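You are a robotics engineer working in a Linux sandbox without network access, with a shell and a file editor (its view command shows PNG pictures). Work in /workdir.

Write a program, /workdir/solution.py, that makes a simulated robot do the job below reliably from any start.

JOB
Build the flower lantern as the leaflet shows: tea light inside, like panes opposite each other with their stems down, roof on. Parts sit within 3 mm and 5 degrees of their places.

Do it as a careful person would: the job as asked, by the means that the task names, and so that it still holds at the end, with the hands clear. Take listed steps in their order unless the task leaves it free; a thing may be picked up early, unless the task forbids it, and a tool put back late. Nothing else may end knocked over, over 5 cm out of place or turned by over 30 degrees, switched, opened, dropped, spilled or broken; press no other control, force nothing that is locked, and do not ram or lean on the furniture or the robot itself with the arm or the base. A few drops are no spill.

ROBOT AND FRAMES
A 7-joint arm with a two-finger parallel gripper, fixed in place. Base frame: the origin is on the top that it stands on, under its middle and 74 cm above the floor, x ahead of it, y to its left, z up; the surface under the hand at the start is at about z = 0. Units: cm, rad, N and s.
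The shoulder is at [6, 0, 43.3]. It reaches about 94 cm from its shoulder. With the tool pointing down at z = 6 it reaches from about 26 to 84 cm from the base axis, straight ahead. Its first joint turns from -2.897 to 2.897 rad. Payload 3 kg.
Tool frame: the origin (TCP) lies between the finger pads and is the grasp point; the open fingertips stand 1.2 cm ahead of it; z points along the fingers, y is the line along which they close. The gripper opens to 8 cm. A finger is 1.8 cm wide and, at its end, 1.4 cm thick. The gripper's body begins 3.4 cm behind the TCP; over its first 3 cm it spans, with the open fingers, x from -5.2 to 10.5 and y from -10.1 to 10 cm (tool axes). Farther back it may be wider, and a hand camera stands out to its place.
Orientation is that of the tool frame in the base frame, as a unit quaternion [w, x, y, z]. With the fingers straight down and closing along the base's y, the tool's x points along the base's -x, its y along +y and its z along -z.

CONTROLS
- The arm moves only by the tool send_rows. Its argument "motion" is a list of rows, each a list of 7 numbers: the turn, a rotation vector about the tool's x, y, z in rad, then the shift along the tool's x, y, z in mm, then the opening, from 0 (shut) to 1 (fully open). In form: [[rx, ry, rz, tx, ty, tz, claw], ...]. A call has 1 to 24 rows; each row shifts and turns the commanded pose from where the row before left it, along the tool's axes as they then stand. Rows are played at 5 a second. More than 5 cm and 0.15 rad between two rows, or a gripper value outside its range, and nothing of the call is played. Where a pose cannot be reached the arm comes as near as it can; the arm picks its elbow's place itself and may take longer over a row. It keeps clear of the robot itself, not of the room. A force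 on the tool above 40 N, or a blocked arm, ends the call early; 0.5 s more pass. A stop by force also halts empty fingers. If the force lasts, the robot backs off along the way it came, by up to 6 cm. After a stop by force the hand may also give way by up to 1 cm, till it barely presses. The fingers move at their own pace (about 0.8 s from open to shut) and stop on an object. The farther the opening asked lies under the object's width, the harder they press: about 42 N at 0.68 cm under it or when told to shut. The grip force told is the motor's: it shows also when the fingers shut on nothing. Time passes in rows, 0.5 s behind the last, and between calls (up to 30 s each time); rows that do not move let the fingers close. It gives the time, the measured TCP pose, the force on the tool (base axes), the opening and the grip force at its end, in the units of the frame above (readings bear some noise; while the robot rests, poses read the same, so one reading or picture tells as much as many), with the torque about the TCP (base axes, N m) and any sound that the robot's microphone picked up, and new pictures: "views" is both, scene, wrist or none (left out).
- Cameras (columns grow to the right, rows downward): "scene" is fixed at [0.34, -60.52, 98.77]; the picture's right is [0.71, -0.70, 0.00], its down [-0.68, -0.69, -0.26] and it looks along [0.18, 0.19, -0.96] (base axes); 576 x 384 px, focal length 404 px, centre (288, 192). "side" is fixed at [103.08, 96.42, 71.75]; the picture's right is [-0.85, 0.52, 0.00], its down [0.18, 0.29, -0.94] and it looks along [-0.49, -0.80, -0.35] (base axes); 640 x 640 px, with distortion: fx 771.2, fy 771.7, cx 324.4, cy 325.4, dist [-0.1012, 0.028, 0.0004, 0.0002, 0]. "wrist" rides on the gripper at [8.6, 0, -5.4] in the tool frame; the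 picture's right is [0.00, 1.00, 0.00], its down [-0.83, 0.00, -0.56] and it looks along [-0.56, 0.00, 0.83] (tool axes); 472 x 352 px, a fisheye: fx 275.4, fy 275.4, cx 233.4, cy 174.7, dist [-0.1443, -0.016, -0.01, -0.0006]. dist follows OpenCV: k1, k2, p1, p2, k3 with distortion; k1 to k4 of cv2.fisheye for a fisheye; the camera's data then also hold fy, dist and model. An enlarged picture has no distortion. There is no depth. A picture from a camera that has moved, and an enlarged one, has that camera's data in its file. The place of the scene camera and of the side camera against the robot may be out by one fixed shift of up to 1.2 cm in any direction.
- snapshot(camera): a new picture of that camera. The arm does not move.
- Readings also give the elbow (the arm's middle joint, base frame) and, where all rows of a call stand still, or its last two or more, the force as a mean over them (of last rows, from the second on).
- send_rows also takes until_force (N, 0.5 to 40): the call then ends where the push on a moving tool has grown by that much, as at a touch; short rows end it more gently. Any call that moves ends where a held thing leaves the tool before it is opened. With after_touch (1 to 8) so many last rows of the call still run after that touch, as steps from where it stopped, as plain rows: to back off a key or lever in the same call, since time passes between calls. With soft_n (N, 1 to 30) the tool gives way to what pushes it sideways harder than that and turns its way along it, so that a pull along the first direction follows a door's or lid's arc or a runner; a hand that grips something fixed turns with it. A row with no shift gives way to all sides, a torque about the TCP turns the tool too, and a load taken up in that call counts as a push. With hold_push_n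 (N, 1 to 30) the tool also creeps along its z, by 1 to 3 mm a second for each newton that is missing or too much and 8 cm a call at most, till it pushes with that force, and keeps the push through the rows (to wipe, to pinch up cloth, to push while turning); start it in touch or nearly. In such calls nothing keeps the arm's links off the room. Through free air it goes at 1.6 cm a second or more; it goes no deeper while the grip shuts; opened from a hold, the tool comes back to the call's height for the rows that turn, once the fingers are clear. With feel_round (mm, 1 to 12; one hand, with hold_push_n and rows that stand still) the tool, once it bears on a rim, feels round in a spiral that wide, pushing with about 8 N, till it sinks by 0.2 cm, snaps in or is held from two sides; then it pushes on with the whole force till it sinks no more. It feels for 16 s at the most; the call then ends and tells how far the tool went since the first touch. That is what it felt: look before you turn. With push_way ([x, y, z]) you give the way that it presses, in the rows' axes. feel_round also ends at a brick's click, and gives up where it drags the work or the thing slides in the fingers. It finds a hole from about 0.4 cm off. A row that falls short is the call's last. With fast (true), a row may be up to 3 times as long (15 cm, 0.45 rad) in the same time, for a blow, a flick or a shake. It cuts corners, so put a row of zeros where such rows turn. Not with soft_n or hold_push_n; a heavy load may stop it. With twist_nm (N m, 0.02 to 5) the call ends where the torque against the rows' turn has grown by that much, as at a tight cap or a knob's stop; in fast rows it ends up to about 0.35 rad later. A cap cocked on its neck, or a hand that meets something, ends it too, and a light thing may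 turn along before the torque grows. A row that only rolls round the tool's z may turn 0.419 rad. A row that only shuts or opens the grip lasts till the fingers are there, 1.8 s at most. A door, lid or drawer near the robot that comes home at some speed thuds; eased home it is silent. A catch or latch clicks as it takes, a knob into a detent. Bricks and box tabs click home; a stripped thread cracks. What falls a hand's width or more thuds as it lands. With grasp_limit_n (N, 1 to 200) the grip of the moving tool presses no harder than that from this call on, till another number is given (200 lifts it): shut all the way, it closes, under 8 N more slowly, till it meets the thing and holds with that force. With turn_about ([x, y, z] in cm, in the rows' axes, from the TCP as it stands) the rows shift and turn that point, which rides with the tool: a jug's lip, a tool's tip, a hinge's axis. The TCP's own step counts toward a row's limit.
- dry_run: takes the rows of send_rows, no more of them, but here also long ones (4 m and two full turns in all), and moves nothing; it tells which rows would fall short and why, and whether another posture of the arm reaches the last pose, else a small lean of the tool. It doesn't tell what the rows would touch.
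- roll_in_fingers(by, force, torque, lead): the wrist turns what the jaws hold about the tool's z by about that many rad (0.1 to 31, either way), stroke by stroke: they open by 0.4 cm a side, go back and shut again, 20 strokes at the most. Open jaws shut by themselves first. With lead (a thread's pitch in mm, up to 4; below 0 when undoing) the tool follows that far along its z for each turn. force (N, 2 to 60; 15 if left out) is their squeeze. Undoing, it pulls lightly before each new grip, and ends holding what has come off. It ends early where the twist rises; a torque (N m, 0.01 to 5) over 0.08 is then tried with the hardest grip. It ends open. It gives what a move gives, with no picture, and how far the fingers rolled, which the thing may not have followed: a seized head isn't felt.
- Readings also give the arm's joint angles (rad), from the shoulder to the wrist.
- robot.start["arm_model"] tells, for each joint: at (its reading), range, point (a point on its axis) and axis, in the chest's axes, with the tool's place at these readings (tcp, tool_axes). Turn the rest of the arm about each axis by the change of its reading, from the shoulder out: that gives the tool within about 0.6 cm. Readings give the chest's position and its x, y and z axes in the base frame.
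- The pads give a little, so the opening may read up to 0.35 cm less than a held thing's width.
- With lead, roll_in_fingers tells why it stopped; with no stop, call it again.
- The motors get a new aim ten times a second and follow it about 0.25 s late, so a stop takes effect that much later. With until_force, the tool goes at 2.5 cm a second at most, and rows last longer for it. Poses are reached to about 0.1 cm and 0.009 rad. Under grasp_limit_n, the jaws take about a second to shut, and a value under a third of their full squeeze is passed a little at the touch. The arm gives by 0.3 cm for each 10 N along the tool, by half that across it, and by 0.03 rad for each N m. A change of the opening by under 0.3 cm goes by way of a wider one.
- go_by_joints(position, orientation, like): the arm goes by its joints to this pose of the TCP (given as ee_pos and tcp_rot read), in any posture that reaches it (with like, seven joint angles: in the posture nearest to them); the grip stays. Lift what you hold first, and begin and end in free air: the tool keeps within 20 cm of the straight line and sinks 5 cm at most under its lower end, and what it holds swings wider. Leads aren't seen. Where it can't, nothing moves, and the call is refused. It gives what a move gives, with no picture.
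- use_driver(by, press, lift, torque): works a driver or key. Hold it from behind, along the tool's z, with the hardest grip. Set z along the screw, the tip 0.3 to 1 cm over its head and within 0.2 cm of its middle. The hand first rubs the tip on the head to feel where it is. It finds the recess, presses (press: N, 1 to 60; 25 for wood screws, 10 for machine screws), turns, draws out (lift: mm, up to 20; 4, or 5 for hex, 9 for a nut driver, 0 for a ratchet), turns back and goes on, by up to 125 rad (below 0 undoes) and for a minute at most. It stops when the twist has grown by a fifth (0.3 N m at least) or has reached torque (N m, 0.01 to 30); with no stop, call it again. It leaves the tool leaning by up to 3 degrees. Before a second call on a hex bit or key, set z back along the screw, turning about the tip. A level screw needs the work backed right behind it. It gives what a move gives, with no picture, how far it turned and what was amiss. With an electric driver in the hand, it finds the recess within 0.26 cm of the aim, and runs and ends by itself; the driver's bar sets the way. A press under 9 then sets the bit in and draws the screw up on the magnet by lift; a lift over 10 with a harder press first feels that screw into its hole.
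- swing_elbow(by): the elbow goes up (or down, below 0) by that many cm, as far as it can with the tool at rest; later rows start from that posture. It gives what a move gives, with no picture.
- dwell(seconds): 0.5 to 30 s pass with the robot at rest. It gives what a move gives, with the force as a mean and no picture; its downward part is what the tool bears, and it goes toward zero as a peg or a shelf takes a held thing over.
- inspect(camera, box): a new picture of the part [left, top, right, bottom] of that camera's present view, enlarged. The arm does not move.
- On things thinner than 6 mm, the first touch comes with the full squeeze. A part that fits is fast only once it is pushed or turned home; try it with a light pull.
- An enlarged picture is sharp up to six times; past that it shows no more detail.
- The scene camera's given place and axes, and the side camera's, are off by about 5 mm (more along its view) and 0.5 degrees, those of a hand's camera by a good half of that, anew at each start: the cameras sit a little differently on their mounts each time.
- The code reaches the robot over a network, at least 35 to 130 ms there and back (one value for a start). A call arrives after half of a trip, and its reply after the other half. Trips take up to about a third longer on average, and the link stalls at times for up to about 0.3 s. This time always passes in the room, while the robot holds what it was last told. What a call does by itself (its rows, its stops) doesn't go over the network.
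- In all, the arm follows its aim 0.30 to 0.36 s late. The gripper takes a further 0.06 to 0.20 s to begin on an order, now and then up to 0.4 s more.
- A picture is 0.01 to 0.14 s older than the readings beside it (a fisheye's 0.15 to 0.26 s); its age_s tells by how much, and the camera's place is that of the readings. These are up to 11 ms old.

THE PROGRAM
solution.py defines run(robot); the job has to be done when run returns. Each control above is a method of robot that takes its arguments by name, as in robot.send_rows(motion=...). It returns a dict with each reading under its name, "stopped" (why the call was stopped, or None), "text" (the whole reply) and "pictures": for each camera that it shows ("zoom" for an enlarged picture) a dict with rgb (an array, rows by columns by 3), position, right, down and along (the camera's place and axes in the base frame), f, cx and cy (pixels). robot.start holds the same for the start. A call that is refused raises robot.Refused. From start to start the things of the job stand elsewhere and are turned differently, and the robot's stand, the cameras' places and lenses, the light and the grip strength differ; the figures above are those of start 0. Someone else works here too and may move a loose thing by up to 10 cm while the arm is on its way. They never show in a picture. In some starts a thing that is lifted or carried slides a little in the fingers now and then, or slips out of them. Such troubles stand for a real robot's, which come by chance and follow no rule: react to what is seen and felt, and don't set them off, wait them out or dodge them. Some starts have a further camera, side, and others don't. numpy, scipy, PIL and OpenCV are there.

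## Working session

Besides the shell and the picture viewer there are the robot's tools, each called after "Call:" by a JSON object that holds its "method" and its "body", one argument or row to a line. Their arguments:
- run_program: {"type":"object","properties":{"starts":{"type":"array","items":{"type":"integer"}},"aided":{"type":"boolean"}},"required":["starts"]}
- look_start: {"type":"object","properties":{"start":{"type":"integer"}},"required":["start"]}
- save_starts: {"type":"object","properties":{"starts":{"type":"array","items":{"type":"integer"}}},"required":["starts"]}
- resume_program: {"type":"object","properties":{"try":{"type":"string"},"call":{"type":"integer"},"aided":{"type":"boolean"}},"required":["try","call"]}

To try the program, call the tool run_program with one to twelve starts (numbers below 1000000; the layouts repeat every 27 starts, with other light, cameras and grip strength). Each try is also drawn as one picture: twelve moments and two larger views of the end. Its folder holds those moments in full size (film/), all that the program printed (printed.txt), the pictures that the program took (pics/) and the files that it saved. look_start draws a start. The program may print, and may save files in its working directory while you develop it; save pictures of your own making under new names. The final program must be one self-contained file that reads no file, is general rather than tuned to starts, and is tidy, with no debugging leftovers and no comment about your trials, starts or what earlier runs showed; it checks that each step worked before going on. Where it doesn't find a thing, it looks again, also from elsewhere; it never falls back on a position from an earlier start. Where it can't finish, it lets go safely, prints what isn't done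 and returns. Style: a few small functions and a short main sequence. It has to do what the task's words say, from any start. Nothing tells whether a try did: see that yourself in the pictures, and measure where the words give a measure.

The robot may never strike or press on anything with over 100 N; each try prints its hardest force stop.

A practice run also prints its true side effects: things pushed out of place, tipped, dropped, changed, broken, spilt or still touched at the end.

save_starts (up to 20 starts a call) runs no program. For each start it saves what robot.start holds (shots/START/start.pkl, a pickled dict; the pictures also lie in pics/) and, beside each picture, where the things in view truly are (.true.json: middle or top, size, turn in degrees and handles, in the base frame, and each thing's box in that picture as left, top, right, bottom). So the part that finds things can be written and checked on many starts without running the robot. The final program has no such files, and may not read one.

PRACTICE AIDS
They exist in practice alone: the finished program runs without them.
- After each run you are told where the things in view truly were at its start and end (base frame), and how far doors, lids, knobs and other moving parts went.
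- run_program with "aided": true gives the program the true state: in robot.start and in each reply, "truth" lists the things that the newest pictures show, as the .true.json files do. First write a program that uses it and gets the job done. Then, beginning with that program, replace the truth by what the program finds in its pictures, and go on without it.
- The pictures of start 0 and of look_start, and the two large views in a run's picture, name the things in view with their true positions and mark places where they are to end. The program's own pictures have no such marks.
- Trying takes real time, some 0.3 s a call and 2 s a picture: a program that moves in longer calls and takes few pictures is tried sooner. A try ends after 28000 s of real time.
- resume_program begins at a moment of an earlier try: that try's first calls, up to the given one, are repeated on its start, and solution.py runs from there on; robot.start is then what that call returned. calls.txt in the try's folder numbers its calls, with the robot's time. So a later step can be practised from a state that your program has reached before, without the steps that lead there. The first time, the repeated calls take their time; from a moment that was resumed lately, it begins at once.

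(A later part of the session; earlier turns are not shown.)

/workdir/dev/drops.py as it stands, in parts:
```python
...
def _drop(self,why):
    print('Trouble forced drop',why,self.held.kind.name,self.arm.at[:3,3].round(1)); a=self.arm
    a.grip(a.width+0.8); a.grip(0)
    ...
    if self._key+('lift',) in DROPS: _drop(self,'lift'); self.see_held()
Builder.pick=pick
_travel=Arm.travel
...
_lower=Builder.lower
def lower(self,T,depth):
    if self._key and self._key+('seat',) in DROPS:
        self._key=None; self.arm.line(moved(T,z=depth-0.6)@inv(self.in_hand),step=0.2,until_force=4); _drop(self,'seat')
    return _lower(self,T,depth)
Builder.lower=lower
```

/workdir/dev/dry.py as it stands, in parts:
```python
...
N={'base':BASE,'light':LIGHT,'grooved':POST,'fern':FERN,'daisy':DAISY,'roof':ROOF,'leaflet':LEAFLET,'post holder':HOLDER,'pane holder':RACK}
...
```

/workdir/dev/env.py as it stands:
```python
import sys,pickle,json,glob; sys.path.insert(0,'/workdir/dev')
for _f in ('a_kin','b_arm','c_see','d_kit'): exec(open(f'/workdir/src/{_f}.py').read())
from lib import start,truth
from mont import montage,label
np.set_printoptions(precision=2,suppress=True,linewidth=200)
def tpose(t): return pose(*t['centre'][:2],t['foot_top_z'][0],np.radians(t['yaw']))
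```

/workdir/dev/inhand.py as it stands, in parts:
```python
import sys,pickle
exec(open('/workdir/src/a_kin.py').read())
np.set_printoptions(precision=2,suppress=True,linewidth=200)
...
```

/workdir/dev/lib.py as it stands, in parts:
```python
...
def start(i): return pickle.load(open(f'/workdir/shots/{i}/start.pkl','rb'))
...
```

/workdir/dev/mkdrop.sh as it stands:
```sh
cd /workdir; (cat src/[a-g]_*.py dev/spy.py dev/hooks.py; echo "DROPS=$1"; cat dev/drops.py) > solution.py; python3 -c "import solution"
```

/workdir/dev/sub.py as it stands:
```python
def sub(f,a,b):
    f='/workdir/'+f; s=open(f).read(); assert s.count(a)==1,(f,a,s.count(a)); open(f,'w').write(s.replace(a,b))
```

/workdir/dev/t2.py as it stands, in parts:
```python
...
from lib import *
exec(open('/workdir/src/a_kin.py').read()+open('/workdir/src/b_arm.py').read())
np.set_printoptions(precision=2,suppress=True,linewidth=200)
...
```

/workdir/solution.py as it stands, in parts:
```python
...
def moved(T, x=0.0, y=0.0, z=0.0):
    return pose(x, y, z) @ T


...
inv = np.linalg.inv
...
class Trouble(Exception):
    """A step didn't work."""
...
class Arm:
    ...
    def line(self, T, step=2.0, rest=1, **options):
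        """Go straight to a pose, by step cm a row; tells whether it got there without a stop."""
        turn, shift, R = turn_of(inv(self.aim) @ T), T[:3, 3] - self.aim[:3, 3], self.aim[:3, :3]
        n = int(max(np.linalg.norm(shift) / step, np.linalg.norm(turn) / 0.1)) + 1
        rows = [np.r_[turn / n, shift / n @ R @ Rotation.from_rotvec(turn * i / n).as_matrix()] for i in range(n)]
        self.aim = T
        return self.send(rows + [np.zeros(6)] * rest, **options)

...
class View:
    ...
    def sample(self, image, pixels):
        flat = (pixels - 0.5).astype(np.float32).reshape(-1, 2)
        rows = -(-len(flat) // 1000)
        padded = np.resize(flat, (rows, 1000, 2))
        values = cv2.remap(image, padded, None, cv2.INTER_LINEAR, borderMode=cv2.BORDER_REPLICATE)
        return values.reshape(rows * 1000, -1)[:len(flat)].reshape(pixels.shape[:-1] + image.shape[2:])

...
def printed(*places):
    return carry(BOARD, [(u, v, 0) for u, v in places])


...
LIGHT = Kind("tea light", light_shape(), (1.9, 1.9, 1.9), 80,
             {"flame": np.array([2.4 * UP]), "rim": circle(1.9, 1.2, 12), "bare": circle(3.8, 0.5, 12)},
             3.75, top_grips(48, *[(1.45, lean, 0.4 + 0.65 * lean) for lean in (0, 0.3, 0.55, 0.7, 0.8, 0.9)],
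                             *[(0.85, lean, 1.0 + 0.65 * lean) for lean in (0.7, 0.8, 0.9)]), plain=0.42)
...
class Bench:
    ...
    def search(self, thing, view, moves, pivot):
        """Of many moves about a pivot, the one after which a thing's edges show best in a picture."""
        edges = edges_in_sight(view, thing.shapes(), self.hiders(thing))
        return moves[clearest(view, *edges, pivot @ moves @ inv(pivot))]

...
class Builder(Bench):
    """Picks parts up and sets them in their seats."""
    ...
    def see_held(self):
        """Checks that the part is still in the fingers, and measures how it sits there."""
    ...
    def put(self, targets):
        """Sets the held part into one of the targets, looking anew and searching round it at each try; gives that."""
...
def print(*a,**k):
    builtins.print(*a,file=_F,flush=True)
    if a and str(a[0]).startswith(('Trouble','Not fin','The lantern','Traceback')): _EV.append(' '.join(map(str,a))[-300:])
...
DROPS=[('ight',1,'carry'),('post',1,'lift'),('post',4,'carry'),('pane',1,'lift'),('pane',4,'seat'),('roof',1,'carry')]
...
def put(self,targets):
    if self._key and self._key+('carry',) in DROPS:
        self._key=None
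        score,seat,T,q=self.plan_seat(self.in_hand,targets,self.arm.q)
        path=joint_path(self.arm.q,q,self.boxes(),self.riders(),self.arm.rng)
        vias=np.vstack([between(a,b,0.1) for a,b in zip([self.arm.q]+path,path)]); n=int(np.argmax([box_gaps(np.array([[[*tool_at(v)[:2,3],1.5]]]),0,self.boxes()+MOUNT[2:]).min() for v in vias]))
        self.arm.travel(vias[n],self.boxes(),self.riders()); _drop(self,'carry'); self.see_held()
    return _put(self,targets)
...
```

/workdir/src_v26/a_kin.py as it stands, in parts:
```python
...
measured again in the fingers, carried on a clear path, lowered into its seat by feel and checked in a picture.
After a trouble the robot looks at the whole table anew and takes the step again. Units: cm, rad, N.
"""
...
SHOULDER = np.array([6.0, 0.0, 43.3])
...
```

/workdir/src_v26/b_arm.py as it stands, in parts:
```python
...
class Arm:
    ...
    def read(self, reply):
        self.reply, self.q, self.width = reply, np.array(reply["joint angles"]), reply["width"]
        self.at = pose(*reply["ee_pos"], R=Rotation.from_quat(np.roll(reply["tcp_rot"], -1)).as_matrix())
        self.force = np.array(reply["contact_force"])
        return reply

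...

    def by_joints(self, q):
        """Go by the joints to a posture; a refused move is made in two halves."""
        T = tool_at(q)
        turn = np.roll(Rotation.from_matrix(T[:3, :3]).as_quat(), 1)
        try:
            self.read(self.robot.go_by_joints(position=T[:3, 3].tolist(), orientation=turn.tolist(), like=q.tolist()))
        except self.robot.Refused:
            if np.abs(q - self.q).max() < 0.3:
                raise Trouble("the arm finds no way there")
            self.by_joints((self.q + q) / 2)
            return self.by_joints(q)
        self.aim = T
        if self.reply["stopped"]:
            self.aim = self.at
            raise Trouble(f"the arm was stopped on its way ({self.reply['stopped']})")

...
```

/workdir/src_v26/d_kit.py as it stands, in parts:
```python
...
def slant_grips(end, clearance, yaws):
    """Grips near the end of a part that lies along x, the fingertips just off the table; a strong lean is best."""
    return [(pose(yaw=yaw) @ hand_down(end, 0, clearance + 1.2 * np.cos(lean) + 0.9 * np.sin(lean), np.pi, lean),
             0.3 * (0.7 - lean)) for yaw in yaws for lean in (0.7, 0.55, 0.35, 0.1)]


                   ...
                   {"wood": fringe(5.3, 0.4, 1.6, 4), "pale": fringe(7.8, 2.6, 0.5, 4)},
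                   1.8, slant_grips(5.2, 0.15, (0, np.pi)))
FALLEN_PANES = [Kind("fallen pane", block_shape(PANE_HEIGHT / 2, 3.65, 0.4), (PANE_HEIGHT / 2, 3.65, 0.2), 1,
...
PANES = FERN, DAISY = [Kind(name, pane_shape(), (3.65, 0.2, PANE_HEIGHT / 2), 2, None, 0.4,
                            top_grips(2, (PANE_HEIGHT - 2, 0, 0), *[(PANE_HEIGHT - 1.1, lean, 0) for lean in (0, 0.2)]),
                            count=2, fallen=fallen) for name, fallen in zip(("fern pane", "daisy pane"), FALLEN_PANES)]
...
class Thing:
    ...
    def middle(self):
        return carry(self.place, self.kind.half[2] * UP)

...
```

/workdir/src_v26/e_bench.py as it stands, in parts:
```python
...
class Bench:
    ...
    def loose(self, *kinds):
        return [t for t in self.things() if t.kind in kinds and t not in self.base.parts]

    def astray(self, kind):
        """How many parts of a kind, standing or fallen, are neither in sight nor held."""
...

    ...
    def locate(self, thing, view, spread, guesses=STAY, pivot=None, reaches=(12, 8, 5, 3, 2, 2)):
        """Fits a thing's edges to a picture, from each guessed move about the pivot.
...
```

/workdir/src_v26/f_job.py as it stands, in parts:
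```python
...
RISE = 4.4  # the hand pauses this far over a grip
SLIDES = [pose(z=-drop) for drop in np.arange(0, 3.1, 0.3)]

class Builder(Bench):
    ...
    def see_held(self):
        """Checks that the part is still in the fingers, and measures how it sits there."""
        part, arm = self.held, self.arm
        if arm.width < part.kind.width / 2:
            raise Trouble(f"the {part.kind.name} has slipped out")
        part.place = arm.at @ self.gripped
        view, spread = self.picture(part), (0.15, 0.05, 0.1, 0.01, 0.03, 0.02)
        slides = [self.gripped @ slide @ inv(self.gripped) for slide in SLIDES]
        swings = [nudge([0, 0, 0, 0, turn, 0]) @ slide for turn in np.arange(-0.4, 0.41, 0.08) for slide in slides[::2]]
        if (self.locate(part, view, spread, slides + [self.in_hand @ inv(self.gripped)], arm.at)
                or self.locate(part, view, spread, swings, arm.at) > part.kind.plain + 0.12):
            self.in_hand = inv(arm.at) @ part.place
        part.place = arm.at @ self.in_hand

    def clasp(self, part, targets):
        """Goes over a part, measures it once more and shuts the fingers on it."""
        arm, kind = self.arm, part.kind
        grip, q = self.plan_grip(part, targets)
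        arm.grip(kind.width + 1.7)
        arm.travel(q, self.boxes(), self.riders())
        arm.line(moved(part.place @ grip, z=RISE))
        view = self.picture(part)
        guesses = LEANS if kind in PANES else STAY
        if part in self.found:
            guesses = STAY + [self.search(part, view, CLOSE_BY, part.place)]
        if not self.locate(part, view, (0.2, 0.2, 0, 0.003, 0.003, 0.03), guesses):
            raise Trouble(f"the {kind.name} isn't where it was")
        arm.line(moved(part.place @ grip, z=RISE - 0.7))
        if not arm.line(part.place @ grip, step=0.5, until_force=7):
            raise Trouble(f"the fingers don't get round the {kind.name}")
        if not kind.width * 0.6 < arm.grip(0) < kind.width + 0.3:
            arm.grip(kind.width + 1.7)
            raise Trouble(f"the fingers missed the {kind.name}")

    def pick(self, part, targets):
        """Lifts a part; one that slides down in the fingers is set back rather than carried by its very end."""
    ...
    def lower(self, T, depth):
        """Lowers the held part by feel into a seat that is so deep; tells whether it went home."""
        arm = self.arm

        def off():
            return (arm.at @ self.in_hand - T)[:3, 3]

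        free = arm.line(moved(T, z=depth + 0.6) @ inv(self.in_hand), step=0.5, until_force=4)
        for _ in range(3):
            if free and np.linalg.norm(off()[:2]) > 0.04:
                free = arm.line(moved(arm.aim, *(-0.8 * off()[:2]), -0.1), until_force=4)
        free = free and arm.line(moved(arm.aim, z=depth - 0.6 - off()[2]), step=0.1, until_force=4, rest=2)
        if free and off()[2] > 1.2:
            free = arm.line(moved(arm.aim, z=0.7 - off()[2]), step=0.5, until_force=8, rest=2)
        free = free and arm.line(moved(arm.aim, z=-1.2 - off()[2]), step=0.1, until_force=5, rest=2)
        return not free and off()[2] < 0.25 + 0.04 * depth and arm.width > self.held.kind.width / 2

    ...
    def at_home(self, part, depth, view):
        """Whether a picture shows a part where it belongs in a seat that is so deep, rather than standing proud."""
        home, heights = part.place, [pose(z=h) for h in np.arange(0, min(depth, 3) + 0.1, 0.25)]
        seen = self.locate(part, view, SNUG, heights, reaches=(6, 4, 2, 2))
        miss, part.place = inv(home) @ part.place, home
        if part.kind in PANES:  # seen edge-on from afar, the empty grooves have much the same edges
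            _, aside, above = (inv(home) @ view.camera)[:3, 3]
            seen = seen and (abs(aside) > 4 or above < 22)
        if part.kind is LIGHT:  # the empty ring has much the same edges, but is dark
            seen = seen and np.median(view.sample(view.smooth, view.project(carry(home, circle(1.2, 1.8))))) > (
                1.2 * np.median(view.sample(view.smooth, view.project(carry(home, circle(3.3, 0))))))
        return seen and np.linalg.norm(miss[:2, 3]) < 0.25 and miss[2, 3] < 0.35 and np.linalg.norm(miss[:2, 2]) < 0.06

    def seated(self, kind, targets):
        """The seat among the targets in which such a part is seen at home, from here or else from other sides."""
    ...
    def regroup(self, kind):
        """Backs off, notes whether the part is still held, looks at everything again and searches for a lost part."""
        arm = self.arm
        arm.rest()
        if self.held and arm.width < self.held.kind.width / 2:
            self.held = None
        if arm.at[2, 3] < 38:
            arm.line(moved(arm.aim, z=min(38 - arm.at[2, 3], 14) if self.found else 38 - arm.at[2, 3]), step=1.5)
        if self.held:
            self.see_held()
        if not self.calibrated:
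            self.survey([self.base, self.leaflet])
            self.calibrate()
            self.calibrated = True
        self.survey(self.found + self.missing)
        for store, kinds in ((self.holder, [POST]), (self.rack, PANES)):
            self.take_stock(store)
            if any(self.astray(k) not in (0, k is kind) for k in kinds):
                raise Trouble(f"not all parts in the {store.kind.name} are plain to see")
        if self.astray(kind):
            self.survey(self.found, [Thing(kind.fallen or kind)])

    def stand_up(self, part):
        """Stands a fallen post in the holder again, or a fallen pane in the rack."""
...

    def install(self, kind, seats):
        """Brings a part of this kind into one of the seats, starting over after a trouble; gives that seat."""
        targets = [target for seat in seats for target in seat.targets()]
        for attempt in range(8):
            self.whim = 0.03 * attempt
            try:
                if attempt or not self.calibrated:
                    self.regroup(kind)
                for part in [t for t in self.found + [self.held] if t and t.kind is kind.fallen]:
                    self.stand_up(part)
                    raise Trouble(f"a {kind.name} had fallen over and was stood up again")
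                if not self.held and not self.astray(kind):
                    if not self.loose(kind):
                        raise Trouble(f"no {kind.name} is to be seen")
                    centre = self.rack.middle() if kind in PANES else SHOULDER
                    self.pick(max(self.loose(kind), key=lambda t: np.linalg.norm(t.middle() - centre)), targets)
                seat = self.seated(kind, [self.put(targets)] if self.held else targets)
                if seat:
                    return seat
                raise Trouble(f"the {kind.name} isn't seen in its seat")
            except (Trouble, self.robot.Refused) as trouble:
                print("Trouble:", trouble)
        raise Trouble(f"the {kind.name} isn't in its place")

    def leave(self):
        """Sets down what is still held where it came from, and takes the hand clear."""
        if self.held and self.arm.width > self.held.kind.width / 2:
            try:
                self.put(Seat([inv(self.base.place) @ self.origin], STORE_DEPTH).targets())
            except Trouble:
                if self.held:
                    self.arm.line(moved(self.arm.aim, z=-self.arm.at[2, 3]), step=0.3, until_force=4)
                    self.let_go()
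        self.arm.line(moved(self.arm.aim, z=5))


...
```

```bash
cd /workdir && grep -n 'width / 2' src/*.py && python3 - <<'E'
import sys; sys.path.insert(0,'dev')
from sub import sub
sub('src/b_arm.py','''    def by_joints(self, q):''','''    def holds(self):
        """Whether the shut fingers still have something between them, if only the tea light's flame."""
        return self.width > 0.12

    def by_joints(self, q):''')
sub('src/f_job.py',"        if arm.width < part.kind.width / 2:","        if not arm.holds():")
sub('src/f_job.py',"0.04 * depth and arm.width > self.held.kind.width / 2","0.04 * depth and arm.holds()")
sub('src/f_job.py',"        if self.held and arm.width < self.held.kind.width / 2:","        if not arm.holds():")
sub('src/f_job.py',"        if self.held and self.arm.width > self.held.kind.width / 2:","        if self.held and self.arm.holds():")
sub('src/f_job.py',"        if not self.locate(part, view, (0.2, 0.2, 0, 0.003, 0.003, 0.03), guesses):","        if self.locate(part, view, (0.2, 0.2, 0, 0.003, 0.003, 0.03), guesses) < SURE:")
sub('src/f_job.py',"heights, reaches=(6, 4, 2, 2))","heights, reaches=(6, 4, 2, 2)) >= SURE")
sub('src/f_job.py',"SLIDES = [","SURE = 0.58  # the share of its edges that any part shows from close by, if it stands as it should\nSLIDES = [")
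sub('src/d_kit.py',"slant_grips(5.2, 0.15, (0, np.pi)))","slant_grips(5.2, 0.15, (0, np.pi)), vivid=0.62)")
E
grep -n 'at_home fern pane ok 0.5\|at_home daisy pane ok 0.5' runs/02*/log.txt | cut -c1-200 | head
```

```text
src/d_kit.py:64:    fingers = [solid(rectangle(1.0, 1.6, -3.4, 0, s * (width / 2 + 1.6)),
src/d_kit.py:65:                     rectangle(1.0, 0.8, 1.3, 0, s * (width / 2 + 0.75))) for s in (1, -1)]
src/f_job.py:48:        if arm.width < part.kind.width / 2:
src/f_job.py:111:        return not free and off()[2] < 0.25 + 0.04 * depth and arm.width > self.held.kind.width / 2
src/f_job.py:170:        if self.held and arm.width < self.held.kind.width / 2:
src/f_job.py:228:        if self.held and self.arm.width > self.held.kind.width / 2:
runs/021_start54008/log.txt:358:LOC at_home daisy pane ok 0.59 pic [69] f480 [ 40.2 -19.4   7.9] d [ 0.02 -0.01  0.  ] [ 0.     0.001 -0.002] ERR [ 0.   -0.13 -0.05] yaw -0.7 tilt 0
runs/026_start70016/log.txt:591:LOC at_home daisy pane ok 0.56 pic [124] f838 [41.7  8.6  7.8] d [ 0.   -0.02 -0.  ] [ 0.001 -0.     0.005] ERR [ 4.29  3.8  -0.05] yaw -90.0 tilt 0
```

```bash
cd /workdir && python3 - <<'E'
import sys; sys.path.insert(0,'dev')
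from sub import sub
sub('dev/drops.py',"    return _lower(self,T,depth)","""    if self._key and self._key+('flame',) in DROPS:
        self._key=None; self.arm.line(moved(T,z=depth+0.9)@inv(self.in_hand),step=0.2,until_force=4); _drop(self,'flame')
    return _lower(self,T,depth)""")
sub('dev/drops.py',"Builder.pick=pick","""    if self._key+('flamelift',) in DROPS:
        self.arm.line(moved(self.arm.aim,z=-2.9)); _drop(self,'flamelift'); self.arm.line(moved(self.arm.aim,z=2.9),step=0.7); self.see_held()
Builder.pick=pick""")
E
cat > dev/short.py <<'E'

import random
_install=Builder.install
def install(self,kind,seats):
    if kind is not LIGHT: raise Trouble('short test')
    DROPS[:]=[('ight',1,'flame' if int(self.robot.start['time_s']*0+abs(self.robot.start['ee_pos'][0])*100)%2 else 'flamelift')]
    return _install(self,kind,seats)
Builder.install=install
E
sh dev/mkdrop.sh "[]"; cat dev/short.py >> solution.py; python3 -c "import solution"
```

```text
(no output)
```

Call:
{"method": "run_program", "body": {
  "starts": [71024,71030,71034,72001,72004,72008],
  "aided": true
}}

```text
start 71024: the program ran to its end; ended at 138 s after 119 calls; force stops 0; side effects: none; picture: runs/028_start71024/film.png
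truly, at the start (base frame, cm): slate lantern base middle [23.5, -44.2, 1.6], turned -17.0 degrees; battery tea light middle [20.9, -80.6, 1.9], turned 48.0 degrees; grooved post middle [14.4, -22.4, 7.2], turned -102.0 degrees; grooved post middle [20.3, -23.6, 7.2], turned -12.0 degrees; grooved post middle [13.2, -28.3, 7.2], turned -12.0 degrees; grooved post middle [19.1, -29.5, 7.2], turned 78.0 degrees; fern pane middle [7.1, -62.6, 6.1], turned -94.0 degrees; daisy pane middle [11.5, -62.9, 6.1], turned -94.0 degrees; fern pane middle [15.9, -63.2, 6.1], turned -94.0 degrees; daisy pane middle [20.2, -63.5, 6.1], turned -94.0 degrees; lantern roof middle [24.8, -10.8, 2.8], turned -81.0 degrees; lantern leaflet middle [53.6, -46.0, 13.3], turned -98.0 degrees; post holder middle [16.7, -25.9, 1.5], turned -102.0 degrees
truly, at the end (base frame, cm): slate lantern base middle [23.5, -44.2, 1.6], turned -17.0 degrees; battery tea light middle [23.5, -44.2, 4.5], turned 122.0 degrees; grooved post middle [14.4, -22.4, 7.2], turned -102.0 degrees; grooved post middle [20.3, -23.6, 7.2], turned -12.0 degrees; grooved post middle [13.2, -28.3, 7.2], turned -12.0 degrees; grooved post middle [19.1, -29.5, 7.2], turned 78.0 degrees; fern pane middle [7.1, -62.6, 6.1], turned -94.0 degrees; daisy pane middle [11.5, -62.9, 6.1], turned -94.0 degrees; fern pane middle [15.9, -63.2, 6.1], turned -94.0 degrees; daisy pane middle [20.2, -63.5, 6.1], turned -94.0 degrees; lantern roof middle [24.8, -10.8, 2.8], turned -81.0 degrees; post holder middle [16.7, -25.9, 1.5], turned -102.0 degrees; pane holder middle [13.7, -63.1, 1.5], turned -94.0 degrees; lantern leaflet middle [53.6, -46.0, 13.3], turned -98.0 degrees
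Trouble forced drop flamelift tea light [ 20.9 -80.5   3.4]
Not finished, as short test. Still to set in: post, post, post, post, fern pane, fern pane, daisy pane, daisy pane, roof

start 71030: the program ran to its end; ended at 168 s after 136 calls; force stops 0; side effects: none; picture: runs/028_start71030/film.png
truly, at the start (base frame, cm): slate lantern base middle [42.7, -22.2, 1.6], turned 174.0 degrees; battery tea light middle [85.1, -15.5, 1.9], turned -13.0 degrees; grooved post middle [23.1, -23.5, 7.2], turned -3.0 degrees; grooved post middle [23.5, -17.5, 7.2], turned 87.0 degrees; grooved post middle [29.1, -23.9, 7.2], turned 87.0 degrees; grooved post middle [29.5, -17.9, 7.2], turned 177.0 degrees; fern pane middle [57.0, -33.5, 6.1], turned -4.0 degrees; daisy pane middle [57.3, -29.2, 6.1], turned -4.0 degrees; fern pane middle [57.6, -24.8, 6.1], turned -4.0 degrees; daisy pane middle [58.0, -20.4, 6.1], turned -4.0 degrees; lantern roof middle [11.0, -23.8, 2.8], turned 13.0 degrees; lantern leaflet middle [42.0, 9.9, 13.3], turned 13.0 degrees; pane holder middle [57.5, -27.0, 1.5], turned -4.0 degrees; post holder middle [26.3, -20.7, 1.5], turned -3.0 degrees
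truly, at the end (base frame, cm): slate lantern base middle [42.7, -22.2, 1.6], turned 174.0 degrees; battery tea light middle [42.8, -22.2, 4.5], turned -92.0 degrees; grooved post middle [23.1, -23.5, 7.2], turned -3.0 degrees; grooved post middle [23.5, -17.5, 7.2], turned 87.0 degrees; grooved post middle [29.1, -23.9, 7.2], turned 87.0 degrees; grooved post middle [29.5, -17.9, 7.2], turned 177.0 degrees; fern pane middle [57.0, -33.5, 6.1], turned -4.0 degrees; daisy pane middle [57.3, -29.2, 6.1], turned -4.0 degrees; fern pane middle [57.6, -24.8, 6.1], turned -4.0 degrees; daisy pane middle [58.0, -20.4, 6.1], turned -4.0 degrees; lantern roof middle [11.0, -23.8, 2.8], turned 13.0 degrees; pane holder middle [57.5, -27.0, 1.5], turned -4.0 degrees; post holder middle [26.3, -20.7, 1.5], turned -3.0 degrees; lantern leaflet middle [42.0, 9.9, 13.3], turned 13.0 degrees
Trouble forced drop flame tea light [ 42.8 -21.9   6. ]
Not finished, as short test. Still to set in: post, post, post, post, fern pane, fern pane, daisy pane, daisy pane, roof

start 71034: the program ran to its end; ended at 113 s after 87 calls; force stops 0; side effects: none; picture: runs/028_start71034/film.png
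truly, at the start (base frame, cm): slate lantern base middle [40.5, -16.0, 1.6], turned -131.0 degrees; battery tea light middle [52.2, -28.4, 1.9], turned 4.0 degrees; grooved post middle [28.7, 1.0, 7.2], turned -35.0 degrees; grooved post middle [32.1, 5.9, 7.2], turned 55.0 degrees; grooved post middle [33.6, -2.5, 7.2], turned 55.0 degrees; grooved post middle [37.0, 2.4, 7.2], turned 145.0 degrees; fern pane middle [57.9, -35.8, 6.1], turned -49.0 degrees; daisy pane middle [61.3, -33.0, 6.1], turned -49.0 degrees; fern pane middle [64.6, -30.1, 6.1], turned -49.0 degrees; daisy pane middle [67.9, -27.2, 6.1], turned -49.0 degrees; lantern roof middle [26.3, 20.0, 2.8], turned -42.0 degrees
truly, at the end (base frame, cm): slate lantern base middle [40.5, -16.0, 1.6], turned -131.0 degrees; battery tea light middle [40.6, -16.0, 4.5], turned 23.0 degrees; grooved post middle [28.7, 1.0, 7.2], turned -35.0 degrees; grooved post middle [32.1, 5.9, 7.2], turned 55.0 degrees; grooved post middle [33.6, -2.5, 7.2], turned 55.0 degrees; grooved post middle [37.0, 2.4, 7.2], turned 145.0 degrees; fern pane middle [57.9, -35.8, 6.1], turned -49.0 degrees; daisy pane middle [61.3, -33.0, 6.1], turned -49.0 degrees; fern pane middle [64.6, -30.1, 6.1], turned -49.0 degrees; daisy pane middle [67.9, -27.2, 6.1], turned -49.0 degrees; lantern roof middle [26.3, 20.0, 2.8], turned -42.0 degrees; post holder middle [32.9, 1.7, 1.5], turned -35.0 degrees; pane holder middle [62.9, -31.5, 1.5], turned -49.0 degrees; lantern leaflet middle [67.0, 0.7, 13.3], turned -48.0 degrees
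Trouble forced drop flamelift tea light [ 52.2 -28.3   3.4]
Not finished, as short test. Still to set in: post, post, post, post, fern pane, fern pane, daisy pane, daisy pane, roof

start 72001: the program ran to its end; ended at 91 s after 68 calls; force stops 0; side effects: none; picture: runs/028_start72001/film.png
truly, at the start (base frame, cm): slate lantern base middle [39.3, 6.8, 1.6], turned 133.0 degrees; battery tea light middle [72.4, 31.6, 1.9], turned 67.0 degrees; grooved post middle [21.5, 26.1, 7.2], turned 24.0 degrees; grooved post middle [19.0, 31.6, 7.2], turned 114.0 degrees; grooved post middle [27.0, 28.6, 7.2], turned 114.0 degrees; grooved post middle [24.5, 34.1, 7.2], turned -156.0 degrees; fern pane middle [50.7, 22.0, 6.1], turned -19.0 degrees; daisy pane middle [52.1, 26.2, 6.1], turned -19.0 degrees; fern pane middle [53.6, 30.4, 6.1], turned -19.0 degrees; daisy pane middle [55.0, 34.5, 6.1], turned -19.0 degrees; lantern roof middle [5.9, 31.4, 2.8], turned -16.0 degrees; post holder middle [23.0, 30.1, 1.5], turned 24.0 degrees; lantern leaflet middle [43.7, 50.2, 13.3], turned -1.0 degrees
truly, at the end (base frame, cm): slate lantern base middle [39.3, 6.8, 1.6], turned 133.0 degrees; battery tea light middle [39.4, 6.8, 4.5], turned 11.0 degrees; grooved post middle [21.5, 26.1, 7.2], turned 24.0 degrees; grooved post middle [19.0, 31.6, 7.2], turned 114.0 degrees; grooved post middle [27.0, 28.6, 7.2], turned 114.0 degrees; grooved post middle [24.5, 34.1, 7.2], turned -156.0 degrees; fern pane middle [50.7, 22.0, 6.1], turned -19.0 degrees; daisy pane middle [52.1, 26.2, 6.1], turned -19.0 degrees; fern pane middle [53.6, 30.4, 6.1], turned -19.0 degrees; daisy pane middle [55.0, 34.5, 6.1], turned -19.0 degrees; lantern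 roof middle [5.9, 31.4, 2.8], turned -16.0 degrees; pane holder middle [52.9, 28.3, 1.5], turned -19.0 degrees; post holder middle [23.0, 30.1, 1.5], turned 24.0 degrees; lantern leaflet middle [43.7, 50.2, 13.3], turned -1.0 degrees
Trouble forced drop flamelift tea light [72.4 31.7  3.3]
Not finished, as short test. Still to set in: post, post, post, post, fern pane, fern pane, daisy pane, daisy pane, roof

start 72004: the program ran to its end; ended at 174 s after 128 calls; force stops 0; side effects: none; picture: runs/028_start72004/film.png
truly, at the start (base frame, cm): slate lantern base middle [39.7, -25.2, 1.6], turned -98.0 degrees; battery tea light middle [52.6, -40.3, 1.9], turned -127.0 degrees; grooved post middle [19.1, -21.8, 7.2], turned -1.0 degrees; grooved post middle [19.2, -15.8, 7.2], turned 89.0 degrees; grooved post middle [25.1, -21.9, 7.2], turned 89.0 degrees; grooved post middle [25.2, -15.9, 7.2], turned 179.0 degrees; fern pane middle [60.7, -19.0, 6.1], turned -25.0 degrees; daisy pane middle [62.5, -15.0, 6.1], turned -25.0 degrees; fern pane middle [64.4, -11.0, 6.1], turned -25.0 degrees; daisy pane middle [66.2, -7.0, 6.1], turned -25.0 degrees; lantern roof middle [6.5, -27.7, 2.8], turned -36.0 degrees; pane holder middle [63.5, -13.0, 1.5], turned -25.0 degrees; lantern leaflet middle [37.0, 10.2, 13.3], turned 1.0 degrees; post holder middle [22.2, -18.9, 1.5], turned -1.0 degrees
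truly, at the end (base frame, cm): slate lantern base middle [39.7, -25.2, 1.6], turned -98.0 degrees; battery tea light middle [39.6, -25.2, 4.5], turned -117.0 degrees; grooved post middle [19.1, -21.8, 7.2], turned -1.0 degrees; grooved post middle [19.2, -15.8, 7.2], turned 89.0 degrees; grooved post middle [25.1, -21.9, 7.2], turned 89.0 degrees; grooved post middle [25.2, -15.9, 7.2], turned 179.0 degrees; fern pane middle [60.7, -19.0, 6.1], turned -25.0 degrees; daisy pane middle [62.5, -15.0, 6.1], turned -25.0 degrees; fern pane middle [64.4, -11.0, 6.1], turned -25.0 degrees; daisy pane middle [66.2, -7.0, 6.1], turned -25.0 degrees; lantern roof middle [6.5, -27.7, 2.8], turned -36.0 degrees; post holder middle [22.2, -18.9, 1.5], turned -1.0 degrees; pane holder middle [63.5, -13.0, 1.5], turned -25.0 degrees; lantern leaflet middle [37.0, 10.2, 13.3], turned 1.0 degrees
Trouble forced drop flame tea light [ 39.6 -25.2   5.9]
Not finished, as short test. Still to set in: post, post, post, post, fern pane, fern pane, daisy pane, daisy pane, roof

start 72008: the program ran to its end; ended at 119 s after 96 calls; force stops 0; side effects: none; picture: runs/028_start72008/film.png
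truly, at the start (base frame, cm): slate lantern base middle [44.5, -29.2, 1.6], turned -27.0 degrees; battery tea light middle [44.8, -12.2, 1.9], turned -29.0 degrees; grooved post middle [21.5, -15.8, 7.2], turned -7.0 degrees; grooved post middle [22.2, -9.9, 7.2], turned 83.0 degrees; grooved post middle [27.5, -16.5, 7.2], turned 83.0 degrees; grooved post middle [28.2, -10.6, 7.2], turned 173.0 degrees; fern pane middle [66.2, -27.4, 6.1], turned -10.0 degrees; daisy pane middle [67.0, -23.1, 6.1], turned -10.0 degrees; fern pane middle [67.8, -18.7, 6.1], turned -10.0 degrees; daisy pane middle [68.5, -14.4, 6.1], turned -10.0 degrees; lantern roof middle [5.9, -19.4, 2.8], turned 15.0 degrees; post holder middle [24.8, -13.2, 1.5], turned -7.0 degrees; lantern leaflet middle [47.1, 10.2, 13.3], turned -3.0 degrees; pane holder middle [67.4, -20.9, 1.5], turned -10.0 degrees
truly, at the end (base frame, cm): slate lantern base middle [44.5, -29.2, 1.6], turned -27.0 degrees; battery tea light middle [44.6, -29.2, 4.5], turned -72.0 degrees; grooved post middle [21.5, -15.8, 7.2], turned -7.0 degrees; grooved post middle [22.2, -9.9, 7.2], turned 83.0 degrees; grooved post middle [27.5, -16.5, 7.2], turned 83.0 degrees; grooved post middle [28.2, -10.6, 7.2], turned 173.0 degrees; fern pane middle [66.2, -27.4, 6.1], turned -10.0 degrees; daisy pane middle [67.0, -23.1, 6.1], turned -10.0 degrees; fern pane middle [67.8, -18.7, 6.1], turned -10.0 degrees; daisy pane middle [68.5, -14.4, 6.1], turned -10.0 degrees; lantern roof middle [5.9, -19.4, 2.8], turned 15.0 degrees; pane holder middle [67.4, -20.9, 1.5], turned -10.0 degrees; post holder middle [24.8, -13.2, 1.5], turned -7.0 degrees; lantern leaflet middle [47.1, 10.2, 13.3], turned -3.0 degrees
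Trouble forced drop flame tea light [ 44.5 -29.1   5.8]
Not finished, as short test. Still to set in: post, post, post, post, fern pane, fern pane, daisy pane, daisy pane, roof
```

```bash
cd /workdir && for d in runs/028_*; do echo "== $d $(grep -c 'LOWER False' $d/log.txt) $(grep LOWER $d/log.txt | tail -1 | cut -c1-60)"; done; awk '/forced/{f=1} f' runs/028_start72004/log.txt | grep -E 'see_held|LOWER' | cut -c1-150 | head -24;  awk '/forced/{f=1} f' runs/028_start71024/log.txt | grep -E 'see_held|LOWER' | cut -c1-150 | head -16
```

```text
== runs/028_start71024 6 LOWER True tea light [-0.    0.02  0.22] yaw 0.2 up [ 0.004 
== runs/028_start71030 6 LOWER True tea light [-0.08  0.01  0.18] yaw -0.1 up [-0.005
== runs/028_start71034 0 LOWER True tea light [ 0.02 -0.02  0.14] yaw 0.0 up [ 0.003 
== runs/028_start72001 0 LOWER True tea light [ 0.05 -0.02  0.21] yaw -0.1 up [0.001 
== runs/028_start72004 2 LOWER True tea light [-0.05  0.03  0.16] yaw -0.0 up [ 0.001
== runs/028_start72008 1 LOWER True tea light [ 0.08 -0.04  0.13] yaw 0.1 up [ 0.002 
LOWER False tea light [-0.04 -0.02  1.43] yaw 0.0 up [0.    0.001]
LOC see_held tea light ok 0.74 pic [41] f215 [ 39.6 -25.2   5.3] d [-0.   -0.01 -1.5 ] [-0.001  0.     0.   ] ERR [-0.05 -0.11 -0.18] yaw 1.2 tilt 0
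LOWER False tea light [0.05 0.01 0.28] yaw -0.0 up [ 0.    -0.002]
LOC see_held tea light ok 0.66 pic [43] f215 [ 39.6 -25.2   6.7] d [ 0.01  0.05 -1.22] [-0.002  0.001  0.   ] ERR [-0.06  0.02  0.21] yaw 1.2 tilt 1
LOWER True tea light [-0.05  0.03  0.16] yaw -0.0 up [ 0.001 -0.001]
LOC see_held tea light ok 0.81 pic [24] f236 [ 20.9 -80.6   5. ] d [-0.04  0.08 -1.27] [-0.002 -0.001 -0.   ] ERR [0.02 0.07 0.2 ] yaw 0.1 tilt 0
LOC see_held tea light ok 0.67 pic [25] f236 [ 23.5 -44.2   7.9] d [-0.01  0.03 -1.53] [-0.002 -0.     0.   ] ERR [0.01 0.02 0.04] yaw -0.6 tilt 4
LOWER False tea light [-0.08 -0.05  0.51] yaw 0.1 up [0.003 0.001]
LOC see_held tea light ok 0.68 pic [27] f236 [ 23.5 -44.2   6.3] d [-0.02  0.04 -1.53] [-0.001 -0.     0.   ] ERR [0.03 0.09 0.12] yaw -0.6 tilt 4
LOWER False tea light [-0.03 -0.02  0.49] yaw 0.1 up [ 0.004 -0.001]
LOC see_held tea light ok 0.68 pic [29] f236 [ 23.7 -44.2   6.4] d [-0.01  0.03 -1.53] [-0.001 -0.     0.   ] ERR [ 0.01 -0.    0.07] yaw -0.6 tilt 4
LOWER False tea light [-0.04  0.03  0.56] yaw -0.4 up [-0.008 -0.001]
LOC see_held tea light ok 0.64 pic [31] f236 [ 23.5 -44.3   6.4] d [-0.01  0.03 -1.53] [-0.001 -0.     0.   ] ERR [0.01 0.08 0.08] yaw -0.0 tilt 4
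LOWER False tea light [0.02 0.13 0.33] yaw 0.1 up [ 0.002 -0.002]
LOC see_held tea light ok 0.64 pic [33] f236 [ 23.5 -44.1   6.5] d [-0.01  0.03 -1.53] [-0.001 -0.     0.   ] ERR [0.02 0.02 0.09] yaw -0.5 tilt 4
LOWER False tea light [0.01 0.   0.51] yaw 0.0 up [-0.003  0.005]
LOC see_held tea light ok 0.67 pic [35] f236 [ 23.4 -44.3   6.5] d [-0.02  0.03 -1.53] [-0. -0.  0.] ERR [0.03 0.05 0.15] yaw -0.5 tilt 4
LOWER False tea light [0.02 0.04 0.5 ] yaw 0.1 up [ 0.004 -0.002]
LOC see_held tea light ok 0.70 pic [37] f236 [ 23.7 -44.3   6.4] d [-0.02  0.03 -1.53] [-0.001 -0.    -0.   ] ERR [-0.02  0.05  0.12] yaw -0.6 tilt 5
LOWER True tea light [-0.    0.02  0.22] yaw 0.2 up [ 0.004 -0.001]
```

```bash
cd /workdir && python3 - <<'E'
import sys; sys.path.insert(0,'dev')
from sub import sub
s=open('src/f_job.py').read()
a=s.index("                for part in [t for t in self.found + [self.held]"); b=s.index("                seat = self.seated(kind,")
s=s[:a]+"                self.fetch(kind, targets)\n"+s[b:]
s=s.replace('''    def install(self, kind, seats):''','''    def fetch(self, kind, targets):
        """Takes a part of this kind in hand, unless one is astray that may have dropped into its seat."""
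        fallen = [t for t in self.found + [self.held] if t and t.kind is kind.fallen]
        if fallen:
            self.stand_up(fallen[0])
            self.regroup(kind)
        if self.loose(kind) and not self.held and not self.astray(kind):
            centre = self.rack.middle() if kind in PANES else SHOULDER
            self.pick(max(self.loose(kind), key=lambda t: np.linalg.norm(t.middle() - centre)), targets)

    def install(self, kind, seats):''')
open('src/f_job.py','w').write(s)
sub('src/a_kin.py','''After a trouble the robot looks at the whole table anew and takes the step again. Units: cm, rad, N.''','''After a trouble the robot looks at the whole table anew, stands a fallen post or pane up in its store, and takes the
step again. Units: cm, rad, N.''')
E
cat dev/dry.py
```

```text
import os; os.environ['OMP_NUM_THREADS']=os.environ['OPENBLAS_NUM_THREADS']='1'
exec(open('/workdir/dev/env.py').read())
for f in ('e_bench','f_job'): exec(open(f'/workdir/src/{f}.py').read())
import time, multiprocessing as mp
N={'base':BASE,'light':LIGHT,'grooved':POST,'fern':FERN,'daisy':DAISY,'roof':ROOF,'leaflet':LEAFLET,'post holder':HOLDER,'pane holder':RACK}
KNOWN=pickle.load(open('/workdir/dev/layouts.pkl','rb'))
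class FA(Arm):
    def line(s,T,**k):
        o=postures(T)
        if len(o): s.q=o[np.linalg.norm(o-s.q,axis=1).argmin()]
        s.at=s.aim=T; return True
    def rest(s): pass
    def grip(s,o): s.opening=o; s.width=o or s.w; return s.width
    def travel(s,goal,boxes,riders):
        t=time.time()
        try: p=joint_path(s.q,goal,boxes,riders,s.rng); s.log.append((path_length([s.q]+p),time.time()-t,len(p),max(gaps(between(a,b),boxes,riders)[0].max() for a,b in zip([s.q]+p,p))))
        except Trouble: s.fail.append((s.tag,s.q,goal,boxes,riders))
        s.q=goal; s.at=s.aim=tool_at(goal)
class B(Builder):
    def picture(s,*a): return None
    def locate(s,*a,**k): return 1
    def search(s,*a): return np.eye(4)
    def see_held(s): s.held.place=s.arm.at@s.in_hand
    def lower(s,T,d): s.arm.line(T@inv(s.in_hand)); return True
    def at_home(s,*a): return True
def one(a):
    i,seed=a; rng=np.random.default_rng(seed)
    class R: start=start(i)
    b=B(R); b.arm.__class__=FA; arm=b.arm; arm.log=[]; arm.fail=[]; arm.rng=rng
    th=[Thing(next(k for n,k in N.items() if n in t['name']),tpose(t)) for t in KNOWN[i]]
    get=lambda *k:[t for t in th if t.kind in k]
    b.base,b.leaflet,b.holder,b.rack=(get(k)[0] for k in (BASE,LEAFLET,HOLDER,RACK)); b.holder.parts=get(POST); b.rack.parts=get(FERN,DAISY)
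    b.found=get(BASE,LEAFLET,HOLDER,RACK,ROOF,LIGHT); b.calibrated=True
    for t in b.found: t.move(pose(*rng.normal(0,0.1,2)))
    arm.tag='view'; arm.line(moved(arm.at,z=12)); first=rng.uniform(-3,3)
    for k in range(3): b.view_from(b.base.middle(),26,first+k*2.1+np.array([0,.35,-.35]),boxes=b.boxes()+[LOW])
    for st in (b.holder,b.rack):
        yaws=np.pi/6*np.array([2,3,4,8,9,10])+yaw_of(st.place)
        for k in range(2):
            b.view_from(st.middle()+6*UP,28,yaws,boxes=b.boxes()+[LOW]); yaws=[y for y in yaws if abs(wrap(y-yaw_of(arm.at)))>1]
    so=list(SOCKETS)
    for n,(kind,seats) in enumerate([(LIGHT,[RING])]+[(POST,so)]*4+[(FERN,[GROOVES[0]]),(FERN,[GROOVES[2]]),(DAISY,[GROOVES[1]]),(DAISY,[GROOVES[3]]),(ROOF,[TOP])]):
        targets=[(s,T) for s in seats for T in s.poses]; arm.w=kind.width; arm.tag=f'pick{n}'
        try:
            b.pick(max(b.loose(kind),key=lambda t:np.linalg.norm(t.middle()-SHOULDER)),targets); arm.tag=f'put{n}'; seats.remove(b.put(targets))
        except Trouble as e: print(i,seed,n,e); break
    return i,np.array(arm.log),arm.fail
if __name__=='__main__':
    res=mp.Pool(int(os.cpu_count())).map(one,[(i,s) for i in range(27) for s in range(int(sys.argv[1]))],1)
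    fails=[(i,*f) for i,_,F in res for f in F]; pickle.dump(fails,open('/workdir/dev/fails.pkl','wb'))
    L=np.vstack([r[1] for r in res]); print('fails',[(f[0],f[1]) for f in fails]); print('len mean %.1f q99 %.1f max %.1f; cpu mean %.2f max %.1f'%(L[:,0].mean(),np.quantile(L[:,0],.99),L[:,0].max(),L[:,1].mean(),L[:,1].max()))
    print('outreach',{i:int(max(r[1][:,3].max() for r in res if r[0]==i)) for i in range(27)})
```

```bash
cd /workdir && python3 - <<'E'
import sys; sys.path.insert(0,'dev')
from sub import sub
sub('dev/dry.py',"b.pick(max(b.loose(kind),key=lambda t:np.linalg.norm(t.middle()-SHOULDER)),targets); arm.tag=f'put{n}'; seats.remove(b.put(targets))","b.fetch(kind,targets); arm.tag=f'put{n}'; seats.remove(b.seated(kind,[b.put(targets)]))")
E
time python3 dev/dry.py 2; cat src/[a-g]_*.py | grep -v '# DEV' > solution.py; awk 'length>120' solution.py; python3 -m pyflakes solution.py 2>&1 | head
```

```text
fails []
len mean 50.3 q99 114.6 max 202.5; cpu mean 0.15 max 2.8
outreach {0: 82, 1: 80, 2: 80, 3: 86, 4: 95, 5: 74, 6: 80, 7: 75, 8: 76, 9: 72, 10: 68, 11: 72, 12: 74, 13: 69, 14: 87, 15: 75, 16: 88, 17: 72, 18: 82, 19: 85, 20: 90, 21: 81, 22: 81, 23: 75, 24: 84, 25: 89, 26: 78}
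python3.13: No module named pyflakes
real	6m3.053s
user	11m55.546s
sys	0m0.412s
```

```bash
cd /workdir && cp -r src src_v29 && cp solution.py dev/solution_029.py && python3 - <<'E'
import random,glob,re
used={int(re.search(r'start(\d+)',d)[1]) for d in glob.glob('runs/*')}
random.seed(29); L=list(range(27)); random.shuffle(L); L+=random.sample(range(27),9)
out=[]
for l in L:
    while True:
        s=random.randrange(4000,36000)*27+l
        if s not in used: break
    out.append(s)
for i in range(0,36,12): print(out[i:i+12])
E
cat > dev/check.py <<'E'
"""reads run replies pasted on stdin? no: checks printed.txt of runs"""
E
rm dev/check.py; ls runs/016_start1020; head -c 600 runs/016_start1020/printed.txt
```

```text
[588959, 704174, 481740, 371997, 354207, 560875, 771977, 302534, 832378, 471398, 956127, 803503]
[526021, 564247, 235131, 773604, 379687, 777504, 372813, 627415, 734371, 678789, 525065, 459505]
[834338, 654725, 858644, 795650, 900077, 195757, 754798, 937571, 895125, 432909, 866635, 231072]
calls.txt
film
film.png
pics
printed.txt
solution.py
The lantern is built.
```

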